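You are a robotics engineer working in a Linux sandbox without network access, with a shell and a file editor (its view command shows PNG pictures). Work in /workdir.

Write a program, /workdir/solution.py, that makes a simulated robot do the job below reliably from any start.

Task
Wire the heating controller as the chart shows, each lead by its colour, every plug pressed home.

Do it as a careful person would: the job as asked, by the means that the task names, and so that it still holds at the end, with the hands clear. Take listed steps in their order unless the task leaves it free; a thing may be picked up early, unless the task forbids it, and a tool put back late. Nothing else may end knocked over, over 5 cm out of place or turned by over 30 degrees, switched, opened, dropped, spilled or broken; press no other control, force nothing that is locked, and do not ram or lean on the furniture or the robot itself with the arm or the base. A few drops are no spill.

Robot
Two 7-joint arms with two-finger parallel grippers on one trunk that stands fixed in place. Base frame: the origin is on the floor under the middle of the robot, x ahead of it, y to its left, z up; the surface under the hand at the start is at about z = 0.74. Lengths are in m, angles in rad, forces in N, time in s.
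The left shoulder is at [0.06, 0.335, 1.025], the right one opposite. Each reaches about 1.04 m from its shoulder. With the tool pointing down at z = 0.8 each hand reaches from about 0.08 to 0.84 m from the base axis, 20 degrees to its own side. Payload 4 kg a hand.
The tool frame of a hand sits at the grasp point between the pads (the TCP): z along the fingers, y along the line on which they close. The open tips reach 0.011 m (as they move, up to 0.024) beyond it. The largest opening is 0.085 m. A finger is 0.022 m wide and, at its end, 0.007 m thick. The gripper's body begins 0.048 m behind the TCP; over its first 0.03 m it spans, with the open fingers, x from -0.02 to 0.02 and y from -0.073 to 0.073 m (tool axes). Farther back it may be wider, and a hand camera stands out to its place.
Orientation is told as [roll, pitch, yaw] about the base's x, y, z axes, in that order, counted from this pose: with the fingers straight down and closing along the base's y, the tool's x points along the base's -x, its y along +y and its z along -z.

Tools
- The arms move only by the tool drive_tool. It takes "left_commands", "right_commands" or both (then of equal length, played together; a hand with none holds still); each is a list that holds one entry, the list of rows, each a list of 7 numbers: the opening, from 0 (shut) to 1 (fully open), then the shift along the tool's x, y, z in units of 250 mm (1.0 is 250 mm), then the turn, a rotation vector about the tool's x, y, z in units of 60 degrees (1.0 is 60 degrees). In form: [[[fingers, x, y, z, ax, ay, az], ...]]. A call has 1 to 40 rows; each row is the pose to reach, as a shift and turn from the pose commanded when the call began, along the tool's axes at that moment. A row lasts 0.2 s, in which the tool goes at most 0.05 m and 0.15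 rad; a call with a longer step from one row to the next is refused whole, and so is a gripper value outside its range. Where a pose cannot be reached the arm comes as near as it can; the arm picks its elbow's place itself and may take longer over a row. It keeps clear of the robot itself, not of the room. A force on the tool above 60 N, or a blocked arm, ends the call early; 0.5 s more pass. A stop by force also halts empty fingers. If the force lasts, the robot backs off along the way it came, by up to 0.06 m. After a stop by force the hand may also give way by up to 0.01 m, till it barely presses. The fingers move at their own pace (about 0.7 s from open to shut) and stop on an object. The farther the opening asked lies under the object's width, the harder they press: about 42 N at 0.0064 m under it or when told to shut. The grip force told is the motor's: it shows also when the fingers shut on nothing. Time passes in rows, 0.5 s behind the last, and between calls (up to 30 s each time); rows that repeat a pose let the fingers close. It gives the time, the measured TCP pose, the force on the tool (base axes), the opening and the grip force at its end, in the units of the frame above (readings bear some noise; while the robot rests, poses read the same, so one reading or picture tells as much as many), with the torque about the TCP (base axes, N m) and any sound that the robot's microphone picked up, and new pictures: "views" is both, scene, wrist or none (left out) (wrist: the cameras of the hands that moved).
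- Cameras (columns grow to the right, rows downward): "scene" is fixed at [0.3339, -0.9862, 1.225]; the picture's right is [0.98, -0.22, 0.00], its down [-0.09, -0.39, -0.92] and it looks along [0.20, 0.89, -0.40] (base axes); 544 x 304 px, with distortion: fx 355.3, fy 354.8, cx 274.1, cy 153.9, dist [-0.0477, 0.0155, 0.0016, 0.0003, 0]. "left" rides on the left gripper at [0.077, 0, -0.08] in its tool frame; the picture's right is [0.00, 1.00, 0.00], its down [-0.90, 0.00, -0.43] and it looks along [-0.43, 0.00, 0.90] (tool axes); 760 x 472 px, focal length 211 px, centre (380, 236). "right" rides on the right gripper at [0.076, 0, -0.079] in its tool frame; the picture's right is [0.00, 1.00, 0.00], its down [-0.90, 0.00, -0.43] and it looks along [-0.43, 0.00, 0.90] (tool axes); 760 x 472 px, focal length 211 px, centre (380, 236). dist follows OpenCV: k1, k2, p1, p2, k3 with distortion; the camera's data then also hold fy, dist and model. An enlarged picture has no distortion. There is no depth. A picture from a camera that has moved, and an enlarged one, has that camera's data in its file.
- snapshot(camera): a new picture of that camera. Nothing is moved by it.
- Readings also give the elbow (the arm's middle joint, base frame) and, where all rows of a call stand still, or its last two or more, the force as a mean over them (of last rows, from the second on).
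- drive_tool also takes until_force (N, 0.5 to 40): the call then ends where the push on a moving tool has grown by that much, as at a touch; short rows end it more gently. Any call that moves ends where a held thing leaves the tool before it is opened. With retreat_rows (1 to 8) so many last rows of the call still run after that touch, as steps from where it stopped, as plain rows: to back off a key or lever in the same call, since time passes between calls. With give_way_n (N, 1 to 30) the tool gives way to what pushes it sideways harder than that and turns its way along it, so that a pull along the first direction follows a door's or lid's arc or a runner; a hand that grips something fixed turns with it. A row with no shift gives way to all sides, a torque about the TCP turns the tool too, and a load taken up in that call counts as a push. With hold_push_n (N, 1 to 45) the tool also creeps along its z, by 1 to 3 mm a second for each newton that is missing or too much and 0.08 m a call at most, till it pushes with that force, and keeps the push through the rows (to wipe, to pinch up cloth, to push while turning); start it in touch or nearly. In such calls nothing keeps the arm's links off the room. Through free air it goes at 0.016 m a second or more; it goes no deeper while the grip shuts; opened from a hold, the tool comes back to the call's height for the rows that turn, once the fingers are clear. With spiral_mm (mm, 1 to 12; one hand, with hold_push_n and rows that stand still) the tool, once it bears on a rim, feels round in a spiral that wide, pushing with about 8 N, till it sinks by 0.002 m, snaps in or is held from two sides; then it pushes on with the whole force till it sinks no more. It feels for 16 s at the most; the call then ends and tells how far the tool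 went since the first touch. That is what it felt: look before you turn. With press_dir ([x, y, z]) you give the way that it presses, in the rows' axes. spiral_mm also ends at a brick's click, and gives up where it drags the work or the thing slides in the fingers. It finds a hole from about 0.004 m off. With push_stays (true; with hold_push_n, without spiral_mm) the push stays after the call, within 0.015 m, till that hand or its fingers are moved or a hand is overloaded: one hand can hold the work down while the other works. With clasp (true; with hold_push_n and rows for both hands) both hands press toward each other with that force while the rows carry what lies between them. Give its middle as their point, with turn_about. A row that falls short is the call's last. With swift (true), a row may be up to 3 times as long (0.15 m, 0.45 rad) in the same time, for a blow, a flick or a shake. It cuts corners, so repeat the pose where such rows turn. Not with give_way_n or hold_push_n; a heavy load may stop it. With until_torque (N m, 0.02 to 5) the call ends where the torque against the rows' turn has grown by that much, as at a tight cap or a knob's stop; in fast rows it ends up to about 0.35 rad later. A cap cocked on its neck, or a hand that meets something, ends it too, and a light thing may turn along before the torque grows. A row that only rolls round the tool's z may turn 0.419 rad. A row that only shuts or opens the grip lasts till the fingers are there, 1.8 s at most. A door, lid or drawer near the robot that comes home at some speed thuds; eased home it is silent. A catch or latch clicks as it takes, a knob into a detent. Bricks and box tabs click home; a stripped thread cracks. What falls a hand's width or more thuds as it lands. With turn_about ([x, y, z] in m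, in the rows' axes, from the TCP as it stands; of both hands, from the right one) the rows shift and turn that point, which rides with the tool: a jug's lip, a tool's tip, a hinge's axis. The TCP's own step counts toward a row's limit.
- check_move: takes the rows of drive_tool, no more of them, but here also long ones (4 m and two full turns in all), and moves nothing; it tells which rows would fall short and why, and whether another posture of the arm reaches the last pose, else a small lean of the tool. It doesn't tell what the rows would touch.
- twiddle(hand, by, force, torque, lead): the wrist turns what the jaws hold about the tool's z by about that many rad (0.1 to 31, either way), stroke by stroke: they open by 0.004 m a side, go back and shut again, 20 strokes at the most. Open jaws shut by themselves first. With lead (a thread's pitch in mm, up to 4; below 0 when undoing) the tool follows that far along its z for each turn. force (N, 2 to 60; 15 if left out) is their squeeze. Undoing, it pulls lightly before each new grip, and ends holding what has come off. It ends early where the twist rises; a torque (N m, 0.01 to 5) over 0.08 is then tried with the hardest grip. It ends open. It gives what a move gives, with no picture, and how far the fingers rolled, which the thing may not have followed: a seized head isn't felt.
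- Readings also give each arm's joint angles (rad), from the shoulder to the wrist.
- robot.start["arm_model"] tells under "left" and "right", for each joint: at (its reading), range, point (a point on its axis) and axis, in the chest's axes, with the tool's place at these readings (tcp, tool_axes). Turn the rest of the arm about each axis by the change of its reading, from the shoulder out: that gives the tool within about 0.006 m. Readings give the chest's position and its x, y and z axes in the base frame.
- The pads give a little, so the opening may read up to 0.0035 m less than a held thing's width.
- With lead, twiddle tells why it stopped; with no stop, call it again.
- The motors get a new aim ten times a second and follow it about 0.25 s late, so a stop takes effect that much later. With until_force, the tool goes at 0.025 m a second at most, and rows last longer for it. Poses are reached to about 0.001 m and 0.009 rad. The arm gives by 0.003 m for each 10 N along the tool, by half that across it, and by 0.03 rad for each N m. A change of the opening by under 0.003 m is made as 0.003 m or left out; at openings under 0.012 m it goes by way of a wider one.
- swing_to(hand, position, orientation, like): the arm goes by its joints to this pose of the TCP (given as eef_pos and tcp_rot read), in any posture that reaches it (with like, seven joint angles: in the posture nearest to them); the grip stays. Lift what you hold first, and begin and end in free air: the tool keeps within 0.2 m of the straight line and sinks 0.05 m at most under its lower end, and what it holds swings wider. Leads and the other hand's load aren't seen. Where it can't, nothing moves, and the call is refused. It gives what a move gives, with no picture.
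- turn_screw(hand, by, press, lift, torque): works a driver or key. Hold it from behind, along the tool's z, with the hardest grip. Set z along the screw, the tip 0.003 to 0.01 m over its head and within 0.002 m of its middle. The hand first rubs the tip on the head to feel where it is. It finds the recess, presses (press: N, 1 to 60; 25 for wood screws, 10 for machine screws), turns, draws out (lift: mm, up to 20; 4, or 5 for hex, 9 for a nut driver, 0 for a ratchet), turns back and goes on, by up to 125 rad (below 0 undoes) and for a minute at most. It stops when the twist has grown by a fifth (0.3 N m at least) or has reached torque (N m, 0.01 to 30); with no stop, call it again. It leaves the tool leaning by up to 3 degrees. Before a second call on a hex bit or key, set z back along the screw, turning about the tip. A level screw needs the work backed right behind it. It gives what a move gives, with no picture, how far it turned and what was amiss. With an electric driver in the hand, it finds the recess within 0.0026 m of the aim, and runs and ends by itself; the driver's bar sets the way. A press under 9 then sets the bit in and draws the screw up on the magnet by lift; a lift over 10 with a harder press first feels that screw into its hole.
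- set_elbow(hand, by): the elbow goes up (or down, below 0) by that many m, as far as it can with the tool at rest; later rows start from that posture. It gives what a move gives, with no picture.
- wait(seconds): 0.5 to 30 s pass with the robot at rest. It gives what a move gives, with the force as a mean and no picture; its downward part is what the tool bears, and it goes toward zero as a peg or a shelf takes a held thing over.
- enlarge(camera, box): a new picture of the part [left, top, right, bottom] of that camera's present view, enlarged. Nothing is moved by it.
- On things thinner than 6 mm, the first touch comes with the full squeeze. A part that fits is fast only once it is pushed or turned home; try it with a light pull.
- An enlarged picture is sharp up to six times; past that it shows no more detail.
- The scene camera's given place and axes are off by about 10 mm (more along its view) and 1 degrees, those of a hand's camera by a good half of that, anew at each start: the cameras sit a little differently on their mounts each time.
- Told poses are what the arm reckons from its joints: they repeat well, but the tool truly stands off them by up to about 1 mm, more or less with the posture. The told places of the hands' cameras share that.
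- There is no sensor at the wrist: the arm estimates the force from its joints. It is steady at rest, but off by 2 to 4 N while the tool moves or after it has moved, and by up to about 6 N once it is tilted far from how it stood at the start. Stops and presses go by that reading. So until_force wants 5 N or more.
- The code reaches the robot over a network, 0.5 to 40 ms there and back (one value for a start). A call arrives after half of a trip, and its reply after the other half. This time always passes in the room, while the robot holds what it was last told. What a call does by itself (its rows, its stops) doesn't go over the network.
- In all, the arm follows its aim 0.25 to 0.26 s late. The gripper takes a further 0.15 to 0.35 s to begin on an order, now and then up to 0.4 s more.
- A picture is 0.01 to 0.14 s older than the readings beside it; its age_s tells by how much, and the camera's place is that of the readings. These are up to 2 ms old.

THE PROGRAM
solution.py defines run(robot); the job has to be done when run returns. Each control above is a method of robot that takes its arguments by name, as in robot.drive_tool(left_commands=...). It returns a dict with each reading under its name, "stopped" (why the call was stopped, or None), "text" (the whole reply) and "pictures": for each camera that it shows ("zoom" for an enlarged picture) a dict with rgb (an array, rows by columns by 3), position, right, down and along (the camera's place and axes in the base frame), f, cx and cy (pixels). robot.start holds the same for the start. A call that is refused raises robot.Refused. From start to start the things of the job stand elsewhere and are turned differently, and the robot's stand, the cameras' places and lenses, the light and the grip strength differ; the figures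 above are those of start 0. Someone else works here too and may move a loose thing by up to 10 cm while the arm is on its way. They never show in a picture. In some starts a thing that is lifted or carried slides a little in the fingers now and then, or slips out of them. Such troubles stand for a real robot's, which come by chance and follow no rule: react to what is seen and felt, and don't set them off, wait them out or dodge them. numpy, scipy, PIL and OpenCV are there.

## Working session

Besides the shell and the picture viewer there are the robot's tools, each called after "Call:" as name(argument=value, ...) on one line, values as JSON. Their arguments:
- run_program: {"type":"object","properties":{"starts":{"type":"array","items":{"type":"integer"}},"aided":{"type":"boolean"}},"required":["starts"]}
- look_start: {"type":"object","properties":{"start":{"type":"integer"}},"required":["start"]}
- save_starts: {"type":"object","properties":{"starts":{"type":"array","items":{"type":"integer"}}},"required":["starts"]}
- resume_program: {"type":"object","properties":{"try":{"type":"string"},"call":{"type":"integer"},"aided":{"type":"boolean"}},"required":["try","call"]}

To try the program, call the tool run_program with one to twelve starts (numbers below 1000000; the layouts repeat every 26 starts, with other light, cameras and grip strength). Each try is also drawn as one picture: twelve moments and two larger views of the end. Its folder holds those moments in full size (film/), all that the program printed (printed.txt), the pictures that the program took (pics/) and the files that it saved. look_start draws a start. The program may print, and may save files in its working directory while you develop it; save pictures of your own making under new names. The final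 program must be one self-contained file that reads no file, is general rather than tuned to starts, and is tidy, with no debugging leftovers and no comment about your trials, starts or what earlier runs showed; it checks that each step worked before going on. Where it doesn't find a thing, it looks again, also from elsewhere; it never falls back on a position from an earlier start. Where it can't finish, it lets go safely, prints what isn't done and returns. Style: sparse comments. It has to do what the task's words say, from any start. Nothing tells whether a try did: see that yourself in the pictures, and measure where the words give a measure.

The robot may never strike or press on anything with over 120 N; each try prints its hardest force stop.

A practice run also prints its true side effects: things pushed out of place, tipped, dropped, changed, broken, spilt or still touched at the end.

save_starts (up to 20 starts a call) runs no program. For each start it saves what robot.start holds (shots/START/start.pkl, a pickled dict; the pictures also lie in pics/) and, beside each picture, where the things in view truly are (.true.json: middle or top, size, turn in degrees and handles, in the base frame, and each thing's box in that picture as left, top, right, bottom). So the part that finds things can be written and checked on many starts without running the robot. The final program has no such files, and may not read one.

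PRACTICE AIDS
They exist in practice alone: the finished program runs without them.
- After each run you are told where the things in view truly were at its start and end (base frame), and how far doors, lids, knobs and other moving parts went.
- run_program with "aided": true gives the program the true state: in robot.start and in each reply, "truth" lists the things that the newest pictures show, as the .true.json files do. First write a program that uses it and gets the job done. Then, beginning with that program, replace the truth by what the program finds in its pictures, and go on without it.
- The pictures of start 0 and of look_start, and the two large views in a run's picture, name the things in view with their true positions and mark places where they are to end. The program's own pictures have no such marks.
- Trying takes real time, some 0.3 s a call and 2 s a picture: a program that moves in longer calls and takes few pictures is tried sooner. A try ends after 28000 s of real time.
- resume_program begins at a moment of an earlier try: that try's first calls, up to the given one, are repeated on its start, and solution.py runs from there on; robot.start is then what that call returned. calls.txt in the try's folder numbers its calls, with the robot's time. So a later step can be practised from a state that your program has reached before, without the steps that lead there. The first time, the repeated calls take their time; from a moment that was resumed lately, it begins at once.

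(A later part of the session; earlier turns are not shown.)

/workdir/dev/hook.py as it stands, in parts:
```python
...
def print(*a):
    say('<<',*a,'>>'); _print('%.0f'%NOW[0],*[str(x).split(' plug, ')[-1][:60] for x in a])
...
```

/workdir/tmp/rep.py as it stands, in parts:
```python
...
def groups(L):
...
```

```bash
cd /workdir && cat src/30_sockets.py src/40_plugs.py
```

```text
def dark_spots(view, distance):
    """Column, row and strength of the spots of about a hole's size that are brighter all round."""
    grey = view.rgb.astype(np.float32).mean(2)
    level = np.log(grey + 8)
    smooth = cv2.GaussianBlur(level, (0, 0), 0.7)
    radii = HOLE_RADIUS * view.f / distance * np.array([0.5, 0.7, 1.0, 1.4])
    reaches = np.round(1.9 * radii + 1.5).astype(int)
    scores = []
    for radius, reach in zip(radii, reaches):
        ring = cv2.circle(np.zeros((2 * reach + 1,) * 2, np.uint8), (reach, reach), reach, 1)
        scores.append(cv2.erode(smooth, ring) - cv2.GaussianBlur(level, (0, 0), 0.55 * radius))
    score, scale = np.max(scores, 0), np.argmax(scores, 0)
    peaks = (score == cv2.dilate(score, np.ones((2 * reaches[1] + 1,) * 2))) & (score > 0.25)
    spots = []
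    for v, u in zip(*np.nonzero(peaks)):
        reach = reaches[scale[v, u]]
        patch = grey[max(v - reach, 0):v + reach + 1, max(u - reach, 0):u + reach + 1]
        if patch.shape != (2 * reach + 1,) * 2:
            continue
        dv, du = np.mgrid[-reach:reach + 1, -reach:reach + 1]
        away = np.hypot(du, dv)
        round_it = np.median(patch[np.abs(away - reach + 0.75) < 0.75])
        weight = np.clip(0.7 * round_it + 0.3 * patch.min() - patch, 0, None) * (away <= reach)
        if weight.sum() > 0:
            spots.append([u + np.average(du, weights=weight), v + np.average(dv, weights=weight), score[v, u]])
    return np.array(spots).reshape(-1, 3)


def match_row(places, strengths):
    """Picks the row of sockets out of spots cast onto its level: {socket's index: spot's index}."""
    best, best_score = {}, 0.0
    ports = np.abs(SIDES) < 0.1
    span = np.ptp(SIDES[ports])
    for first, last in itertools.permutations(range(len(places)), 2):
        across = (places[first] - places[last]) / span
        if not (0.82 < np.linalg.norm(across) < 1.2 and across[1] > 0.8 * np.linalg.norm(across)):
            continue
        expected = (places[first] + places[last]) / 2 + SIDES[:, None] * across
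        misses = np.linalg.norm(expected[:, None] - places, axis=2)
        near = misses.min(1) < np.where(ports, 0.003, 0.003 + 0.03 * np.abs(SIDES))
        score = strengths[misses.argmin(1)[near]].sum()
        if near[ports].all() and near[~ports].any() and score > best_score:
            best, best_score = {k: misses[k].argmin() for k in np.flatnonzero(near)}, score
    return best


def match_holes(view, spots, holes):
    """Pairs the spots with holes whose places are known but for a small common shift."""
    shown = np.flatnonzero(view.shows(holes))
    if not len(spots) or not len(shown):
        return {}
    misses = (spots[:, :2] - view.project(holes[shown])[:, None]) * (view.depth(holes[shown]) / view.f)[:, None, None]
    best, best_score = {}, 0.0
    for shift in misses[np.linalg.norm(misses, axis=2) < 0.016]:
        left = np.linalg.norm(misses - shift, axis=2)
        near = left.min(1) < 0.004
        score = (spots[left.argmin(1)[near], 2] ** 2).sum() * (1 - 20 * np.linalg.norm(shift))
        if near.sum() > 1 and score > best_score:
            best, best_score = {shown[k]: left[k].argmin() for k in np.flatnonzero(near)}, score
    return best


class Survey:
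    """Finds the row of sockets, and from several views of it how the hand cameras sit on their mounts."""

    def __init__(self, rig):
        self.rig = rig
        self.sightings = []
        self.row = None

    @staticmethod
    def holes(row):
        return row.point(np.outer(SIDES, [0, 1, 0]))

    def note(self, hand, view, pairs):
        if pairs:
            self.sightings.append((hand, view, np.array(list(pairs)), np.array(list(pairs.values()))))

    def adjust(self):
        """Fits the row and both mounts to all sightings. Returns each hand's typical miss in m."""
        def misses(values):
            holes = self.holes(Pose(values[:3], facing(values[3])))
            mounts = dict(zip(HANDS, values[4:].reshape(2, 6)))
            for hand, view, which, pixels in self.sightings:
                view = view.mounted(mounts[hand])
                yield hand, (view.project(holes[which]) - pixels) * view.depth(holes[which])[:, None] / view.f

        def residuals(values):
            priors = np.r_[(values[2] - TABLE_Z - SOCKET_HEIGHT) / 0.0004, values[4:] / np.tile([0.008] * 3 + [0.012] * 3, 2)]
            return np.concatenate([miss.ravel() / 0.0003 for _, miss in misses(values)] + [priors])

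        guess = np.r_[self.row.p, self.row.yaw, self.rig.mount["left"], self.rig.mount["right"]]
        values = least_squares(residuals, guess, loss="soft_l1", x_scale=0.01).x
        self.row = Pose(values[:3], facing(values[3]))
        self.rig.mount = dict(zip(HANDS, values[4:].reshape(2, 6)))
        found = list(misses(values))
        return {hand: np.median([np.abs(miss).mean() for own, miss in found if own == hand] or [1.0]) for hand in HANDS}

    def search(self, hand):
        views = [self.rig.look(hand, 2, place=(across, 0.42), corrected=False) for across in (0.3, 0.7)]
        level = TABLE_Z + SOCKET_HEIGHT
        spots = []
        for view in views:
            for u, v, strength in dark_spots(view, 0.3):
                place = view.cast([u, v], level)
                if 0.45 < place[0] < 0.95 and abs(place[1]) < 0.8:
                    spots.append((view, (u, v), place, strength))
        spots = sorted(spots, key=lambda spot: -spot[3])[:90]
        places = np.array([spot[2] for spot in spots]).reshape(-1, 3)
        pairs = match_row(places, np.array([spot[3] for spot in spots]))
        if not pairs:
            return False
        for view in views:
            self.note(hand, view, {k: spots[i][1] for k, i in pairs.items() if spots[i][0] is view})
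        across, middle = np.polyfit(SIDES[list(pairs)], places[list(pairs.values())], 1)
        self.row = self.row or Pose(middle, facing(np.arctan2(-across[0], across[1])))
        return True

    def sight(self, hand, side):
        target = self.row.point([0, side, 0])
        view = self.rig.look(hand, 1.8, target, corrected=False)
        spots = dark_spots(view, view.depth(target))
        pairs = match_holes(view.mounted(self.rig.mount[hand]), spots, self.holes(self.row))
        self.note(hand, view, {k: spots[i, :2] for k, i in pairs.items()})
        return len(pairs) > 1

    def run(self):
        rig = self.rig
        rig.opening = dict.fromkeys(HANDS, FULL_OPENING)
        for x, y, z in ((0.5, 0, 0.95), (0.55, 0.13, 0.93), (0.55, -0.13, 0.93), (0.45, 0, 0.9), (0.58, 0, 0.97)):
            rig.drive({hand: [tool_at([x, y + 0.15 * sign, z], 0, rad(35))] for hand, sign in HANDS.items()}, dwell=1)
            if any([self.search(hand) for hand in HANDS]):
                break
        else:
            raise Trouble("the row of sockets was not found")
        self.adjust()
        stations = [(0.17, 0.10, 0, 35, 0.17), (0.15, 0.09, 35, 25, 0.21), (0.22, 0.09, -22, 25, 0.18),
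                    (0.16, 0.08, 0, 8, 0.16), (0.14, 0.13, 0, 25, 0.14), (0.13, 0.10, 25, 15, 0.18),
                    (0.25, 0.10, -15, 30, 0.2), (0.24, 0.09, 0, 20, 0.24)]
        good = dict.fromkeys(HANDS, 0)
        for side, height, yaw, tilt, target in stations:
            rig.drive({hand: [self.row @ tool_at([-0.09, side * sign, height], rad(yaw) * sign, rad(tilt))]
                       for hand, sign in HANDS.items()}, dwell=2)
            for hand, sign in HANDS.items():
                good[hand] += self.sight(hand, target * sign)
            miss = self.adjust()
            if min(good.values()) >= 4 and max(miss.values()) < 0.0005:
                return self.row
        raise Trouble("the views of the sockets do not agree")


def ring(x, radius):
    return np.array([[x, radius * np.cos(a), radius * np.sin(a)] for a in np.arange(16) * np.pi / 8])


def rounded_body():
    ways = np.array([way for way in itertools.product((0, 1), repeat=3) if any(way)], float)
    ways /= np.linalg.norm(ways, axis=1)[:, None]
    corner = [HALF_LENGTH, 0.96 * HALF_WIDTH, HALF_WIDTH] + EDGE_RADIUS * (ways - 1)
    return np.vstack([corner * signs for signs in itertools.product((-1, 1), repeat=3)])


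# The convex parts of a plug that have the lead's colour.
BODY = rounded_body()
BOOT = np.vstack([ring(-HALF_LENGTH, BOOT_RADII[0]), ring(BOOT_END, BOOT_RADII[1])])
STUB = np.vstack([ring(BOOT_END, CORD_RADIUS), ring(BOOT_END - 0.008, CORD_RADIUS)])


@dataclass(eq=False)
class Plug:
    colour: str
    pose: Pose
    quality: float = 1.0


def overlap(one, other):
    """By how much two lying plugs would reach into each other."""
    along = np.outer([-0.024, -0.017, -0.007, 0, 0.007], [1, 0, 0])
    radii = np.array([BOOT_RADII[1], BOOT_RADII[0], *[HALF_WIDTH] * 3])
    apart = np.linalg.norm(one.point(along)[:, None] - other.point(along), axis=2)
    return max(0.0, np.max(radii[:, None] + radii - apart))


def distinct(plugs):
    kept = []
    for plug in sorted(plugs, key=lambda plug: -plug.quality):
        if all(overlap(plug.pose, other.pose) < 0.005 for other in kept):
            kept.append(plug)
    return kept


def colour_shares(rgb, backdrop):
    """For each lead's colour, how far each pixel has it, from 0 to 1; "dark" is black that is too deep for a shadow."""
    ratio = np.log(rgb.astype(np.float32) + 10) - np.log(np.asarray(backdrop, np.float32) + 10)
    red, green, blue = np.moveaxis(ratio, -1, 0)
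    tint = (red - green) / 2 ** 0.5 + 1j * (red + green - 2 * blue) / 6 ** 0.5
    shares = {}
    for colour, (hue, strength) in HUES.items():
        own = tint * np.exp(-1j * rad(hue))
        shares[colour] = (own.real - np.clip(2 * np.abs(own.imag) - 0.4 * own.real, 0, None)) / strength
    light = ratio.mean(-1)
    plain = np.clip(2 - np.abs(tint) / 0.11, 0, 1)
    headroom = np.clip(np.log(260 / (np.mean(backdrop, -1) + 10)), 0.1, 0.3)
    shares["white"] = np.minimum(light / headroom, 1) * plain
    shares["black"] = np.minimum((-light - 0.4) / 0.3, 1) * plain
    shares["dark"] = np.minimum((-light - 0.6) / 0.2, 1) * plain
    return {colour: np.clip(share, 0, 1).astype(np.float32) for colour, share in shares.items()}


class TableMap:
    """A picture of the table before the row, redrawn as from straight above and split by colour."""

    def __init__(self, view, row, scale):
        self.row, self.scale = row, scale
        height, width = view.rgb.shape[:2]
        corners = row.local(view.cast([[0, 0], [width, 0], [0, height], [width, height]], LYING_Z))[:, :2]
        low = np.maximum(corners.min(0), [-0.42, -0.62])
        high = np.maximum(np.minimum(corners.max(0), [0.0, 0.62]), low + 0.02)
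        camera = Pose(view.camera.p, row.R @ [[0, -1, 0], [-1, 0, 0], [0, 0, -1]])
        self.view = View(None, camera, (view.camera.p[2] - LYING_Z) / scale, np.zeros(2))
        self.view.middle = -self.view.project(row.point([*high, LYING_Z - row.p[2]]))
        rows, columns = ((high - low) / scale).astype(int)
        self.places = np.float32(self.view.cast(np.dstack(np.meshgrid(np.arange(columns), np.arange(rows))), LYING_Z))
        self.view.rgb = sample(view.rgb, view.project(self.places))
        self.valid = view.shows(self.places) & (row.local(self.places)[..., 0] < -0.008)
        shares = colour_shares(cv2.GaussianBlur(self.view.rgb, (0, 0), 0.7), self.backdrop())
        self.valid &= ~self.beyond_table(shares["black"])
        self.shares = {colour: shares[colour] * self.valid for colour in CHART}
        self.masks = {colour: self.long_parts((shares["dark" if colour == "black" else colour] > 0.6) & self.valid)
                      for colour in CHART}

    def disc(self, radius):
        return cv2.getStructuringElement(cv2.MORPH_ELLIPSE, (2 * round(radius / self.scale) + 1,) * 2)

    def backdrop(self):
        """The bare table's colour at each pixel."""
        rgb = self.view.rgb.astype(np.float32)
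        step = max(1, round(0.003 / self.scale))
        small, valid = rgb[::step, ::step], self.valid[::step, ::step]
        table = np.broadcast_to(np.median(small[valid], 0) if valid.any() else 128.0, small.shape)
        for limit in (0.35, 0.2, 0.12):
            ratio = np.log((small + 10) / (table + 10))
            bare = (valid & (np.abs(ratio).max(2) < limit) & (np.ptp(ratio, axis=2) < 0.15)).astype(np.float32)
            spread = 0.03 / (step * self.scale)
            total, weight = (cv2.GaussianBlur(part, (0, 0), spread) for part in (small * bare[..., None], bare))
            table = (total + 1e-3 * table) / (weight[..., None] + 1e-3)
        return cv2.resize(table.astype(np.float32), rgb.shape[1::-1])

    def beyond_table(self, black):
        """Dark parts at the picture's rim that are too wide for a plug."""
        local = self.row.local(self.places)
        rim = (local[..., 0] < -0.3) | (np.abs(local[..., 1]) > 0.55)
        if not rim.any():
            return rim
        dark = (((black > 0.3) | ~self.valid) & rim).astype(np.uint8)
        wide = cv2.erode(dark, self.disc(0.016), borderValue=1)
        return cv2.dilate(wide, self.disc(0.019)) > 0

    def long_parts(self, mask):
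        _, labels, stats, _ = cv2.connectedComponentsWithStats(mask.astype(np.uint8))
        return mask & (np.hypot(stats[:, 2], stats[:, 3]) * self.scale > 0.02)[labels]

    def other_leads(self, colour):
        return np.uint8(np.any([mask for name, mask in self.masks.items() if name != colour], 0))

    def outline(self, pose, corner, shape):
        mask = np.zeros(shape, np.uint8)
        for points in (BODY, BOOT, STUB):
            pixels = (self.view.project(pose.point(points)) - corner - 0.25) * 16
            cv2.fillConvexPoly(mask, cv2.convexHull(pixels.astype(np.int32)), 255, cv2.LINE_8, 4)
        return mask

    def covered_by(self, pose, margin):
        return cv2.dilate(self.outline(pose, 0, self.valid.shape), self.disc(margin)) > 0

    def leave_out(self, plug):
        self.shares[plug.colour][self.covered_by(plug.pose, 0.004)] = 0

    def window(self, image, place, reach):
        """The part of an image round a place on the table, and the pixel at its corner."""
        half = int(reach / self.scale)
        corner = np.round(self.view.project(place)) - half
        return cv2.warpAffine(image, np.column_stack([np.eye(2), -corner]), (2 * half + 1,) * 2), corner

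    def cord_support(self, colour, unhidden, pose):
        """How clearly a cord of that colour leaves a plug there, from 0 to 1."""
        along = np.arange(0.002, 0.04, 0.002)
        bends = np.linspace(-0.9, 0.9, 13)[:, None] * (0.3 + along / 0.04)
        steps = -0.002 * np.stack([np.cos(bends), np.sin(bends), 0 * bends], -1)
        line = [BOOT_END, 0, 0] + np.cumsum(steps, 1)
        aside = 2.75 * np.cross(steps, UP)
        middle, left, right = sample(self.shares[colour], self.view.project(pose.point([line, line + aside, line - aside])))
        seen = sample(unhidden, self.view.project(pose.point(line)))
        ridge = np.clip(1.3 * (middle - np.minimum(left, right)), 0, 1)
        return np.max(((ridge * seen).sum(1) + 1.5) / (seen.sum(1) + 3))

    def filled(self, gain, pose):
        """How well the gain fills the outline of a plug, from -1 to 1."""
        part, corner = self.window(gain, pose.p, 0.04)
        return cv2.mean(part, self.outline(pose, corner, part.shape))[0]

    def guesses(self, gain):
        """The lying poses, a few for each heading, that fit the thick patches of a colour."""
        thick = cv2.GaussianBlur(np.clip(gain, -0.5, 1), (0, 0), 0.004 / self.scale)
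        for _ in range(4):
            _, peak, _, (column, row) = cv2.minMaxLoc(thick)
            if peak < 0.3:
                return
            cv2.circle(thick, (column, row), int(0.02 / self.scale), 0, -1)
            place = self.places[row, column]
            wide, wide_corner = self.window(gain, place, 0.06)
            part, corner = self.window(gain, place, 0.04)
            for yaw in rad(np.arange(0, 360, 12)):
                outline = self.outline(Pose(place, facing(yaw)), corner, part.shape)
                fills = cv2.matchTemplate(wide, np.float32(outline / outline.sum()), cv2.TM_CCORR)
                for _ in range(3):
                    _, fill, _, pixel = cv2.minMaxLoc(fills)
                    cv2.circle(fills, pixel, int(0.007 / self.scale), 0, -1)
                    if fill > 0.4 * peak:
                        shift = pixel + wide_corner - corner
                        yield Pose(self.view.cast(shift + [column, row], LYING_Z), facing(yaw)), fill

    def refined(self, gain, pose):
        part, corner = self.window(gain, pose.p, 0.05)

        def moved(values):
            return Pose(pose.p + [values[0] * 0.001, values[1] * 0.001, 0], facing(pose.yaw + values[2] / 25))

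        def loss(values):
            return -cv2.mean(part, self.outline(moved(values), corner, part.shape))[0] + 0.001 * values @ values

        return moved(minimize(loss, np.zeros(3), method="Nelder-Mead", options={
            "initial_simplex": np.vstack([np.zeros(3), 1.5 * np.eye(3)]), "xatol": 0.1, "fatol": np.inf}).x)

    def plugs(self, colour):
        """The two likeliest loose plugs of that colour, as far as there are any."""
        unhidden = np.float32(self.valid & (cv2.dilate(self.other_leads(colour), self.disc(0.001)) == 0))
        gain = (2 * self.shares[colour] - 1) * unhidden

        def rated(pose, fill):
            return Plug(colour, pose, fill * (0.3 + 0.7 * self.cord_support(colour, unhidden, pose)))

        def worth(pair):
            return sum(plug.quality for plug in pair) - 0.1 * overlap(*(plug.pose for plug in pair)) / 0.002

        options = sorted(itertools.starmap(rated, self.guesses(gain)), key=lambda plug: -plug.quality)
        options = [plug for plug in options[:60] if plug.quality > 0.15]
        pairs = itertools.product(options[:12], options)
        chosen = max((pair for pair in pairs if overlap(*(plug.pose for plug in pair)) < 0.004), key=worth, default=options[:1])
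        found = []
        for plug in chosen:
            rest = gain.copy()
            for other in set(chosen) - {plug}:
                rest[self.covered_by(other.pose, 0) & ~self.covered_by(plug.pose, 0)] = -0.5
            pose = self.refined(rest, plug.pose)
            found.append(rated(pose, self.filled(rest, pose)))
        return [plug for plug in found if plug.quality > 0.2]

    def strangers(self, plug, radius=0.0):
        """Points of the cords and other plugs that are thicker than that radius, in this plug's frame."""
        masks = {**self.masks, plug.colour: self.masks[plug.colour] & ~self.covered_by(plug.pose, 0.004)}
        mask = np.any([cv2.morphologyEx(np.uint8(mask), cv2.MORPH_OPEN, self.disc(radius)) for mask in masks.values()], 0)
        return plug.pose.local(self.places[mask])

    def crossings(self):
        """The pairs of colours of which the first lies over the second, as it breaks that one's line."""
        pairs = set()
        reach = int(0.011 / self.scale)
        for lower, mask in self.masks.items():
            bridged = np.zeros(mask.shape, bool)
            for angle in np.arange(12) * np.pi / 12:
                end = np.round(reach * np.array([np.cos(angle), np.sin(angle)])).astype(int)
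                line = cv2.line(np.zeros((2 * reach + 1,) * 2, np.uint8), reach - end, reach + end, 1)
                bridged |= cv2.morphologyEx(mask.astype(np.uint8), cv2.MORPH_CLOSE, line | line[::-1, ::-1]) > 0
            pairs |= {(upper, lower) for upper, other in self.masks.items()
                      if upper != lower and (bridged & other & ~mask).sum() * self.scale ** 2 > 6e-6}
        return pairs

    def cord_from(self, plug):
        """Follows the cord back from a plug, under other cords too; the points are 5 mm apart."""
        points, heading = [plug.pose.point([BOOT_END, 0, 0])], plug.pose.yaw + np.pi
        layers = np.float32(np.dstack([self.masks[plug.colour], self.other_leads(plug.colour)]))
        layers = cv2.GaussianBlur(layers, (0, 0), 0.0012 / self.scale)
        bends = rad(np.arange(-30, 31, 3))
        hidden = 0
        while len(points) < 40 and hidden < 12:
            ways = np.column_stack([np.cos(heading + bends), np.sin(heading + bends), 0 * bends])
            ahead = points[-1] + ways[:, None] * np.linspace(0.004, 0.016, 5)[:, None]
            own, others = (sample(layers, self.view.project(ahead)) * self.view.shows(ahead)[..., None]).mean(1).T
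            best = np.argmax(own + 0.25 * others - 0.4 * bends ** 2)
            if own[best] + 0.4 * others[best] < 0.12:
                break
            hidden = hidden + 1 if own[best] < 0.12 else 0
            heading += bends[best]
            points.append(points[-1] + 0.005 * ways[best])
        return np.array(points[:len(points) - hidden])
```

```bash
cd /workdir && cat src/45_edges.py src/50_plan.py dev/hook.py dev/ed.py
```

```text
def plug_edges(view, pose):
    """Points on the edges that a plug shows from behind, with their outward normals, both in the plug's frame."""
    eye = pose.local(view.camera.p)
    points, normals, nearer = [], [], []
    for part in (STUB, BOOT, BODY):
        flat = view.project(pose.point(part)).astype(np.float32)
        loop = cv2.convexHull(flat, returnPoints=False).ravel()
        loop = np.r_[loop, loop[0]]
        along = np.r_[0, np.cumsum(np.linalg.norm(np.diff(flat[loop], axis=0), axis=1))]
        marks = np.arange(0, along[-1], 0.0006 * view.f / view.depth(pose.p))
        line = np.column_stack([np.interp(marks, along, values) for values in part[loop].T])
        outward = np.cross(np.gradient(line, axis=0), line - eye)
        outward *= np.sign(np.sum(outward * (line - part.mean(0)), 1))[:, None] / np.linalg.norm(outward, axis=1)[:, None]
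        shown = np.array([all(cv2.pointPolygonTest(hull, pixel, False) < 0 for hull in nearer)
                          for pixel in view.project(pose.point(line)).tolist()])
        shown &= line[:, 0] > BOOT_END - 0.003
        points.append(line[shown])
        normals.append(outward[shown])
        nearer.append(flat[loop])
    return np.vstack(points), np.vstack(normals)


class EdgeFit:
    """Fits a plug's pose to the edges in a close picture.

    Offsets from the expected pose are rows of x, y, z in mm and yaw, pitch in degrees, about a pivot on its axis.
    """

    def __init__(self, view, colour, expected, pivot=0.0):
        self.view, self.colour, self.expected = view, colour, expected
        self.pivot = np.array([pivot, 0.0, 0.0])
        self.pixel = view.depth(expected.p) / view.f
        rgb = cv2.GaussianBlur(view.rgb.astype(np.float32), (0, 0), 1.0)
        light = np.log(rgb.mean(2) + 10)
        tints = rgb.reshape(-1, 3)[::7] + 10
        tints = tints / tints.mean(1, keepdims=True)
        neutral = 128 * np.median(tints[np.ptp(tints, axis=1) <= np.percentile(np.ptp(tints, axis=1), 60)], 0)
        self.layers = np.dstack([light, colour_shares(rgb, neutral)[colour]]).astype(np.float32)

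    def placed(self, offsets):
        axes = Rotation.from_euler("yz", offsets[..., [4, 3]] * [-1, 1], degrees=True).as_matrix()
        origin = offsets[..., :3] * 0.001 + self.pivot - axes @ self.pivot
        return self.expected.point(origin), self.expected.R @ axes

    def scores(self, offsets, edges, layers, reach):
        origins, axes = self.placed(offsets)
        sides = np.vstack([edges[0] - reach * edges[1], edges[0] + reach * edges[1]])
        values = sample(layers, self.view.project(origins[:, None] + sides @ axes.transpose(0, 2, 1)))
        light, share = np.moveaxis(np.subtract(*np.split(values, 2, axis=1)), 2, 0)
        if self.colour in HUES:
            evidence = 0.7 * np.tanh(share / 0.5) + 0.3 * np.tanh(np.abs(light) / 0.25)
        else:
            light = light if self.colour == "white" else -light
            evidence = np.tanh(np.maximum(light, -0.4 * light) / 0.25)
        weights = 0.4 + np.abs(edges[1][:, [0, 2]]).max(1)
        return evidence @ weights / weights.sum()

    def best(self, guesses, spread):
        """The best pose near any of the guesses, with its offsets and its score; spread is the offsets' usual size."""
        def penalty(offsets):
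            return 0.012 * np.log1p((offsets / spread) ** 2).sum(-1)

        coarse = cv2.GaussianBlur(self.layers, (0, 0), 0.0003 / self.pixel)
        fine = cv2.GaussianBlur(self.layers, (0, 0), 0.00012 / self.pixel)
        ranked = []
        for pitch in np.unique(guesses[:, 4]):
            group = guesses[guesses[:, 4] == pitch]
            edges = plug_edges(self.view, Pose(*self.placed(group.mean(0))))
            scores = self.scores(group, edges, coarse, 0.0005) - penalty(group)
            ranked += [(scores[k], group[k]) for k in np.argsort(-scores)[:1]]
        results = []
        for _, offsets in sorted(ranked, key=lambda entry: -entry[0])[:4]:
            for layers, reach, size in ((coarse, 0.0005, 1.0), (fine, 0.00025, 0.5)):
                edges = plug_edges(self.view, Pose(*self.placed(offsets)))
                result = minimize(lambda v: penalty(v) - self.scores(v[None], edges, layers, reach)[0], offsets,
                                  method="Nelder-Mead", options={
                                      "initial_simplex": offsets + np.vstack([np.zeros(5), np.diag([1, 0.5, 1, 1, 2]) * size]),
                                      "xatol": 0.05, "fatol": 1e-3})
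                offsets = result.x
            results.append((-result.fun, offsets))
        score, offsets = max(results, key=lambda result: result[0])
        return Pose(*self.placed(offsets)), offsets, score + penalty(offsets)


def held_plug(view, colour, expected):
    """Where the plug is between the fingers: it may have slid and turned in their plane."""
    sight = expected.local(view.camera.p) * [1, 0, 1]
    sight /= np.linalg.norm(sight)
    across = np.cross(sight, [0, 1, 0])
    guesses = np.array([[*(a * across + d * sight + [0, y, 0]), 0, pitch] for pitch in range(-24, 25, 3)
                        for a in np.arange(-8, 8.1, 0.5) for d in range(-8, 9, 2) for y in (-0.6, 0, 0.6)])
    return EdgeFit(view, colour, expected).best(guesses, np.array([1.0, 0.5, 0.7, 0.5, 1.5]))


@dataclass
class Scene:
    """What lies on the table: the loose plug meant for each socket, the points of each lead, and which lead is on top."""
    maps: list
    plugs: dict
    points: dict
    crossings: set


def gaps(points, others):
    """Each point's level distance to the nearest of the others."""
    if not len(others):
        return np.ones(len(points))
    return cKDTree(np.asarray(others)[:, :2]).query(np.asarray(points)[:, :2])[0]


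def cord_line(left, right):
    """About how a cord lies between a lead's left and right plug."""
    ends = [plug.point([[BOOT_END, 0, 0], [BOOT_END - 0.05, 0, 0]])[:, :2] for plug in (left, right)]
    chord = ends[1][0] - ends[0][0]
    aside = np.array([chord[1], -chord[0]]) / (np.linalg.norm(chord) + 1e-9)
    t = np.linspace(0, 1, 60)[:, None]
    blend = np.array([1, 4, 6, 4, 1]) * t ** np.arange(5) * (1 - t) ** np.arange(5)[::-1]
    for bulge in np.arange(0, 0.6, 0.01):
        line = blend @ np.vstack([ends[0], ends[0][0] + chord / 2 + bulge * aside, ends[1][::-1]])
        if np.linalg.norm(np.diff(line, axis=0), axis=1).sum() > CORD_LENGTH:
            break
    return line


class Planner:
    """Orders the loose plugs so that as few as possible are under or beside a cord when their turn comes."""

    def __init__(self, scene, homes, failures):
        self.scene, self.homes, self.failures = scene, homes, failures
        self.covers = {}
        self.rests = {frozenset(): 0.0}

    def place(self, socket, loose):
        return self.scene.plugs[socket].pose if socket in loose else self.homes[socket]

    def cover(self, socket, colour, loose):
        """The trouble that a lead, with these of its plugs still loose, gives in picking the plug for a socket."""
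        body = self.scene.plugs[socket].pose.point(np.outer([-0.016, -0.005, 0.005, 0.016], [1, 0, 0]))
        ends = sorted(CHART[colour], key=SOCKETS.get, reverse=True)
        line = cord_line(*(self.place(end, loose) for end in ends))
        raised = line[gaps(line, [self.homes[end].p for end in ends if end not in loose]) < RAISED_REACH]
        cost = 2 / (1 + (gaps(body, raised).min() / 0.027) ** 6)
        for end in loose - {socket}:
            cost += 0.7 / (1 + (gaps(body, [self.scene.plugs[end].pose.p]).min() / 0.024) ** 6)
        if colour == COLOUR_AT[socket]:
            partner_half = np.split(line, 2)[socket == ends[0]]
            return cost + (len(loose) == 1) / (1 + (gaps(body, partner_half).min() / 0.028) ** 3)
        if loose != set(ends) & set(self.scene.plugs):
            return cost + 1 / (1 + (gaps(body, line).min() / 0.022) ** 3)
        near = gaps(body, self.scene.points[colour]).min()
        if (colour, COLOUR_AT[socket]) in self.scene.crossings:
            return cost + 0.12 * len(loose) + 1 / (1 + (near / 0.012) ** 4)
        return cost + 0.4 / (1 + (near / 0.011) ** 4)

    def cost(self, socket, loose):
        """The trouble of wiring this socket now and the other loose ones after it."""
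        cost = 0.0
        for colour, ends in CHART.items():
            state = socket, colour, loose.intersection(ends)
            if state not in self.covers:
                self.covers[state] = self.cover(*state)
            cost += self.covers[state]
        for partner in loose.intersection(CHART[COLOUR_AT[socket]]) - {socket}:
            cost += 0.8 * np.linalg.norm(self.homes[socket].p - self.scene.plugs[socket].pose.p)
            cost += 6 * max(0, np.linalg.norm(self.homes[socket].p - self.scene.plugs[partner].pose.p) - 0.3)
        rest = loose - {socket}
        if rest not in self.rests:
            self.rests[rest] = min(self.cost(following, rest) for following in rest)
        return cost + 1.01 * self.rests[rest]

    def next_socket(self):
        loose = frozenset(self.scene.plugs)
        return min(sorted(loose), key=lambda socket: self.cost(socket, loose) + 0.3 * self.failures[socket] ** 2)




# ---- development only ----
import pickle, time, sys
np.set_printoptions(precision=4,suppress=True,linewidth=200)
LOG=[]
NOTE={}
ROW=[None]; SIGHT=[]
_look=Rig.look
def _look2(self,hand,zoom,point=None,place=(0.5,0.5),corrected=True):
    v=_look(self,hand,zoom,point,place,corrected)
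    if corrected:
        LOG.append(dict(by=sys._getframe(1).f_code.co_name,hand=hand,view=(cv2.imencode('.png',v.rgb)[1],v.camera.p,v.camera.R,v.f,v.middle),mount=self.mount[hand].copy(),tool=(self.pose(hand).p,self.pose(hand).R),width=self.width(hand),time=self.reading['time'],truth=self.robot.truth,point=point,note=dict(NOTE)))
    return v
Rig.look=_look2
_srun=Survey.run
def _srun2(self):
    ROW[0]=_srun(self); SIGHT.extend((h,(v.camera.p,v.camera.R,v.f,v.middle),w,p) for h,v,w,p in self.sightings); return ROW[0]
Survey.run=_srun2
class _Robot:
    def __init__(self,robot): self.r=robot; self.truth=robot.start.get('truth')
    def __getattr__(self,n): return getattr(self.r,n)
    def enlarge(self,**kw):
        r=self.r.enlarge(**kw); self.truth=r.get('truth'); return r
_out=open('detail.txt','w')
def say(*a): _out.write(' '.join(map(str,a))+' '); _out.flush()
_print=print
def print(*a):
    say('<<',*a,'>>'); _print('%.0f'%NOW[0],*[str(x).split(' plug, ')[-1][:60] for x in a])
NOW=[0]
SCENES={}
def note_plan(job,planner,socket):
    loose=frozenset(planner.scene.plugs); NOW[0]=job.rig.reading['time']
    say("\n%.0f %s (%.1f/%.1f)" % (NOW[0], socket[:7], planner.cost(socket, loose)-1.01*planner.rests[loose-{socket}], planner.cost(socket, loose)))
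    NOTE.update(socket=socket, colour=COLOUR_AT[socket])
    SCENES[NOTE['n']]=dict(socket=socket,plugs={s:(p.pose.p,p.pose.R,p.quality) for s,p in planner.scene.plugs.items()})
_run=run
def run(robot):
    try: _run(_Robot(robot))
    finally: pickle.dump(dict(log=LOG,sight=SIGHT,scenes=SCENES,row=ROW[0] and (ROW[0].p,ROW[0].R)),open('log.pkl','wb'))
class Ed:
    def __init__(s,f): s.f='/workdir/src/'+f; s.s=open(s.f).read()
    def rep(s,a,b):
        assert s.s.count(a)==1,(a,s.s.count(a)); s.s=s.s.replace(a,b); s.save()
    def sub(s,a,b,new):
        i=s.s.index(a); j=s.s.index(b,i) if b else len(s.s); s.s=s.s[:i]+new+s.s[j:]; s.save()
    def save(s): open(s.f,'w').write(s.s)
```

View /workdir/start0/pics/000_scene.png

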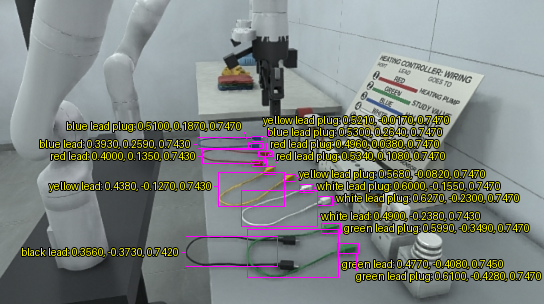

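```bash
cd /workdir && ls; ls runs 2>/dev/null | head -30; find . -name detail.txt | sort | tail -40
```

```text
dev
pics
runs
shots
solution.py
src
start0
tmp
003_start0
004_start0
004_start1
004_start2
005_start0
006_start0
007_start0
008_start0
009_start0
010_start0
010_start1
010_start2
010_start3
010_start4
010_start5
011_start0
011_start2
011_start3
011_start6
012_start0
013_start0
013_start1
013_start2
013_start3
014_start0
014_start10
014_start4
014_start5
014_start6
014_start7
./runs/014_start0/detail.txt
./runs/014_start10/detail.txt
./runs/014_start4/detail.txt
./runs/014_start5/detail.txt
./runs/014_start6/detail.txt
./runs/014_start7/detail.txt
./runs/014_start8/detail.txt
./runs/014_start9/detail.txt
./runs/015_start6/detail.txt
./runs/016_start0/detail.txt
./runs/016_start10/detail.txt
./runs/016_start11/detail.txt
./runs/016_start12/detail.txt
./runs/016_start13/detail.txt
./runs/016_start5/detail.txt
./runs/016_start7/detail.txt
./runs/016_start8/detail.txt
./runs/017_start14/detail.txt
./runs/017_start15/detail.txt
./runs/017_start16/detail.txt
./runs/017_start17/detail.txt
./runs/017_start18/detail.txt
./runs/017_start19/detail.txt
./runs/017_start20/detail.txt
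./runs/017_start21/detail.txt
./runs/017_start22/detail.txt
./runs/017_start23/detail.txt
./runs/017_start24/detail.txt
./runs/017_start25/detail.txt
```

```bash
cd /workdir && cat runs/017_start17/detail.txt | cut -c1-420; echo; cat runs/017_start19/detail.txt | cut -c1-300; echo; cat runs/01[67]_*/detail.txt | grep -o 'c[0-9] w[0-9.]*' | awk '{print $2}' | sort | uniq -c | tr '\n' ' '; echo; cat runs/01[67]_*/detail.txt | grep -o 'N \(snap\|-\)' | sort | uniq -c
```

```text
30 study v (0.1/6.7) r 15 a0 c2 w14.8 [0.2 0.0 -0 0.58] 4.6/10N -0.3/21N snap 
59 room th (0.6/6.7) r 15 a0 c2 w15.2 [-0.5 0.8 1 0.52] 5.4/10N 0.0/21N snap 
91 port 4 (0.0/6.0) l 25 a0 c2 w14.8 [-2.6 1.2 1 0.52] 5.9/11N 1.4/21N snap 
124 port 5 (0.1/6.0) l 15 a0 c2 w14.8 [-0.4 -0.1 0 0.51] 4.9/8N -0.5/20N snap 
155 port 2 (2.5/5.8) r 15 << green plug, port 2: the plug is under a cord >> tug [-0.04   0.001] [-0.035  0.02 ] w2.8 
181 port 1 (1.2/3.4) l 15 a0 c5 w16.0 [0.5 6.1 -1 0.35] 10.4/19N - [0.5 0.3 3 0.38] 9.6/19N - [0.4 0.2 1 0.44] 12.8/24N - [0.2 0.1 5 0.43] 7.8/14N - [0.2 -0.1 -0 0.42] 12.5/22N - [-0.0 -0.3 -0 0.42] 8.0/18N - << red plug, port 1: the plug does not go into its socket >> 
253 outdoor (0.2/3.3) r 15 a0 c2 w14.8 [0.0 -0.1 -1 0.72] 5.5/10N 0.3/20N snap 
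281 port 3 (0.7/3.2) l 15 a0 c2 w14.8 [1.1 0.0 0 0.54] 5.8/10N 0.9/22N snap 
312 hall va (0.0/1.9) l 15 a0 c2 w15.2 [-0.9 -0.1 0 0.54] 3.8/6N -2.5/18N snap 
355 heating (1.4/2.6) l 15 << red plug, heating pump: the plug is under a cord >> tug [-0.077  0.002] [-0.097 -0.026] w3.2 
384 port 1 (1.2/1.3) l 15 a0 c5 w15.6 [-1.2 3.5 6 0.55] 4.8/8N -1.0/18N snap 
416 tank se (0.0/0.1) l 15 a0 c2 w14.8 [-0.9 -0.2 -0 0.49] 4.2/6N -1.5/19N snap 
445 port 2 (0.1/0.1) l 15 a0 c2 w14.8 [0.0 -0.1 -0 0.55] 5.0/8N -0.4/19N snap 
475 port 6 (0.0/0.0) r 15 a0 c2 w14.8 [-0.4 -0.5 -0 0.70] 4.9/10N -0.4/19N snap 
504 heating (0.0/0.0) l 15 a0 c2 w15.2 [-1.5 -0.2 -0 0.57] 3.8/8N -3.2/15N snap 
inspect hve 1.0/0.46 hmp 1.2/0.51 oor 0.0/0.72 rat -0.3/0.56 p 1 0.5/0.44 p 2 0.7/0.46 p 3 0.3/0.47 p 4 0.1/0.62 p 5 0.0/0.49 p 6 0.1/0.67 sve 0.1/0.50 tor 0.6/0.45 << All twelve plugs are home. >> 


37 outdoor (0.4/4.0) r 15 a0 c2 w14.8 [1.4 -0.3 -0 0.71] 6.0/13N 1.6/26N snap 
69 study v (0.6/3.8) r 15 a0 c5 w15.2 [0.1 -0.3 -0 0.56] 5.1/10N 0.3/22N snap 
99 heating (0.5/3.4) l 15 a0 c5 w15.2 [0.2 0.1 0 0.58] 4.4/11N -0.7/23N snap 
132 port 4 (0.2/2.8) r 15 a0 c2 w15.2 [0.1 0.5 1 0.54] 5.3/10N 0.3/22N snap 
163 tank se (0.2/2.6) l 15 a0 c2 w14.8 [0.2 0.1 0 0.52] 5.0/12N -0.1/24N snap 
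193 port 1 (2.5/4.8) l 15 << red plug, port 1: the plug is under a cord >> tug [-0.05  0.  ] [-0.087 -0.05 ] w3.2 << tug stopped [ 2. -1.  1.] [-0.008 -0.006  0.011] >> 
219 room th (0.1/4.8) r 15 a0 c2 w14.8 [-0.3 0.2 1 0.55] 4.6/12N -0.2/25N snap 
248 hall va (0.2/6.7) l 15 a0 c2 w15.2 [-0.1 -0.1 -0 0.55] 4.3/11N -1.0/23N snap 
275 port 5 (0.2/6.7) r 15 a0 c2 w15.2 [-0.3 -0.4 -0 0.51] 4.8/10N -0.5/22N snap 
303 port 2 (3.2/6.2) r 15 a0 c5 w14.8 [-0.1 -0.3 -0 0.56] 4.5/10N -0.9/20N snap 
334 port 6 (0.1/3.0) r 15 a0 c2 w14.8 [0.3 -0.3 -0 0.70] 4.6/11N -0.4/22N snap 
364 port 1 (2.7/2.9) l 15 << red plug, port 1: the plug is under a cord >> tug [-0.095  0.041] [-0.116  0.031] w2.4 
393 port 3 (0.1/1.0) l 15 a0 c2 w15.2 [0.2 -0.1 -0 0.54] 5.3/11N -0.1/24N snap 
421 port 1 (1.3/1.3) l 15 a0 c5 w15.2 [0.1 7.9 -26 0.29] F [-10.   5.   3.] 7.2/16N -1.8/18N - 
inspect hve -1.2/0.52 hmp 0.7/0.55 oor 0.2/0.72 rat 0.1/0.58 p 1 -1.2/0.11 p 2 -0.0/0.44 p 3 -0.5/0.49 p 4 0.2/0.58 p 5 0.2/0.47 p 6 0.3/0.71 sve 0.2/0.49 tor -0.1/0.50 << again {'port 1': 0.0, 'hall valve': 1.2} >> 1.6/3N -0.6/22N - 
488 port 1 (0.4/0.4) l 25 a0 c2 w14.8 [0.2 0.2 1 0.51] 5.1/11N -0.4/22N snap 
inspect hve 0.6/0.49 hmp 0.6/0.54 oor 0.4/0.70 rat 0.2/0.57 p 1 0.3/0.49 p 2 0.1/0.44 p 3 -0.4/0.50 p 4 0.3/0.58 p 5 0.3/0.47 p 6 0.4/0.70 sve 0.3/0.49 tor -0.1/0.50 << All twelve plugs are home. >> 

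     46 w14.7      59 w14.8      24 w14.9       7 w15.0      20 w15.1      83 w15.2       5 w15.3       7 w15.4       1 w15.6       1 w16.0 
    163 N -
    247 N snap
```

```bash
cd /workdir && cat > tmp/st.py <<'E'
import re,glob,numpy as np,sys
sc=[];ns=[];sn=[]
for f in sorted(glob.glob('runs/01[3-9]_*/detail.txt')+glob.glob('runs/0[2-9]*/detail.txt')):
    for line in open(f):
        if line.startswith('inspect'): continue
        for m in re.finditer(r'\[(\S+) (\S+) (\S+) (\S+)\]((?: F \[[^\]]*\])*)((?: -?[\d.]+/-?\d+N)*)( snap| -(?= ))?',line):
            try: x,z,p,s=map(float,m.groups()[:4])
            except: continue
            sc.append((s,x,z,p,f.split('/')[1],line[:12],m.group(6),m.group(7)))
            if m.group(6):
                out=float(m.group(6).split()[-1].split('/')[0])
                (sn if m.group(7)==' snap' else ns).append((out,f.split('/')[1],line[:12],m.group(6)))
print(len(sc))
for s in sorted(sc,key=lambda s:s[0])[:14]: print(s)
print('no snap',len(ns))
for s in sorted(ns): print(s)
print('snap',len(sn),np.percentile([s[0] for s in sn],[0,1,10,50,90,99,100]))
E
python tmp/st.py
```

```text
330
(0.29, 0.1, 7.9, -26.0, '017_start19', '421 port 1 (', ' 7.2/16N -1.8/18N', ' -')
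(0.35, 0.5, 6.1, -1.0, '017_start17', '181 port 1 (', ' 10.4/19N', ' -')
(0.38, 0.5, 0.3, 3.0, '017_start17', '181 port 1 (', ' 9.6/19N', ' -')
(0.4, 0.3, -0.0, -1.0, '016_start8', '260 tank se ', ' 5.3/12N 1.8/25N -2.9/15N', ' snap')
(0.42, 0.2, -0.1, -0.0, '017_start17', '181 port 1 (', ' 12.5/22N', ' -')
(0.42, -0.0, -0.3, -0.0, '017_start17', '181 port 1 (', ' 8.0/18N', ' -')
(0.43, 0.2, 0.1, 5.0, '017_start17', '181 port 1 (', ' 7.8/14N', ' -')
(0.44, 0.4, 0.2, 1.0, '017_start17', '181 port 1 (', ' 12.8/24N', ' -')
(0.48, -0.2, 2.8, -8.0, '014_start9', '819 port 3 (', ' 5.0/7N -1.5/15N', ' snap')
(0.48, 0.1, 0.8, 0.0, '017_start15', '226 tank se ', ' 5.0/11N -0.3/23N', ' snap')
(0.49, -0.3, 0.3, 0.0, '014_start7', '226 tank se ', ' 4.6/8N -0.8/18N', ' snap')
(0.49, -0.2, 0.1, 0.0, '016_start12', '415 tank se ', ' 4.3/9N -1.1/22N', ' snap')
(0.49, -0.9, -0.2, -0.0, '017_start17', '416 tank se ', ' 4.2/6N -1.5/19N', ' snap')
(0.49, 6.5, -0.1, 0.0, '017_start18', '314 port 3 (', ' 6.1/14N -0.5/19N', ' snap')
no snap 9
(-1.8, '017_start19', '421 port 1 (', ' 7.2/16N -1.8/18N')
(7.8, '017_start17', '181 port 1 (', ' 7.8/14N')
(8.0, '017_start17', '181 port 1 (', ' 8.0/18N')
(8.8, '014_start10', '69 study v (', ' 8.8/19N')
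(9.1, '016_start5', '320 outdoor ', ' 9.1/19N')
(9.6, '017_start17', '181 port 1 (', ' 9.6/19N')
(10.4, '017_start17', '181 port 1 (', ' 10.4/19N')
(12.5, '017_start17', '181 port 1 (', ' 12.5/22N')
(12.8, '017_start17', '181 port 1 (', ' 12.8/24N')
snap 320 [-3.2   -2.262 -1.1   -0.1    0.8    1.4    2.   ]
```

```bash
cd /workdir && cat runs/01[3467]_*/detail.txt | grep -o '<< [^>]*>>' | sed 's/<< [a-z]* plug, [^:]*: //; s/\[.*//; s/{.*//' | sort | uniq -c | sort -rn; grep -l "not where" runs/01[3467]_*/detail.txt; grep -l "slipped" runs/01[3467]_*/detail.txt; ls runs/017_start17; tail -5 runs/017_start17/calls.txt | cut -c1-200
```

```text
     33 the plug is under a cord >>
     23 << All twelve plugs are home. >>
     10 << again 
      9 another plug lies against it >>
      8 the cord cannot be taken either >>
      8 << heard 
      7 no hand can take the plug where it lies >>
      6 a cord hangs over the plug >>
      5 the fingers met something beside the cord >>
      4 the fingers met something beside the plug >>
      3 << tug stopped 
      2 it could be taken by its front only, and was laid in the open >>
      1 the plug slipped out of the fingers >>
      1 the plug sits too askew in the fingers >>
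      1 the plug does not go into its socket >>
      1 the fingers did not shut on the cord alone >>
      1 a cord lies over the plug >>
runs/016_start7/detail.txt
calls.txt
detail.txt
film
film.png
log.pkl
pics
printed.txt
solution.py
388 538.0 s enlarge
389 540.2 s drive_tool
390 540.2 s enlarge
391 540.5 s enlarge
392 543.0 s drive_tool
```

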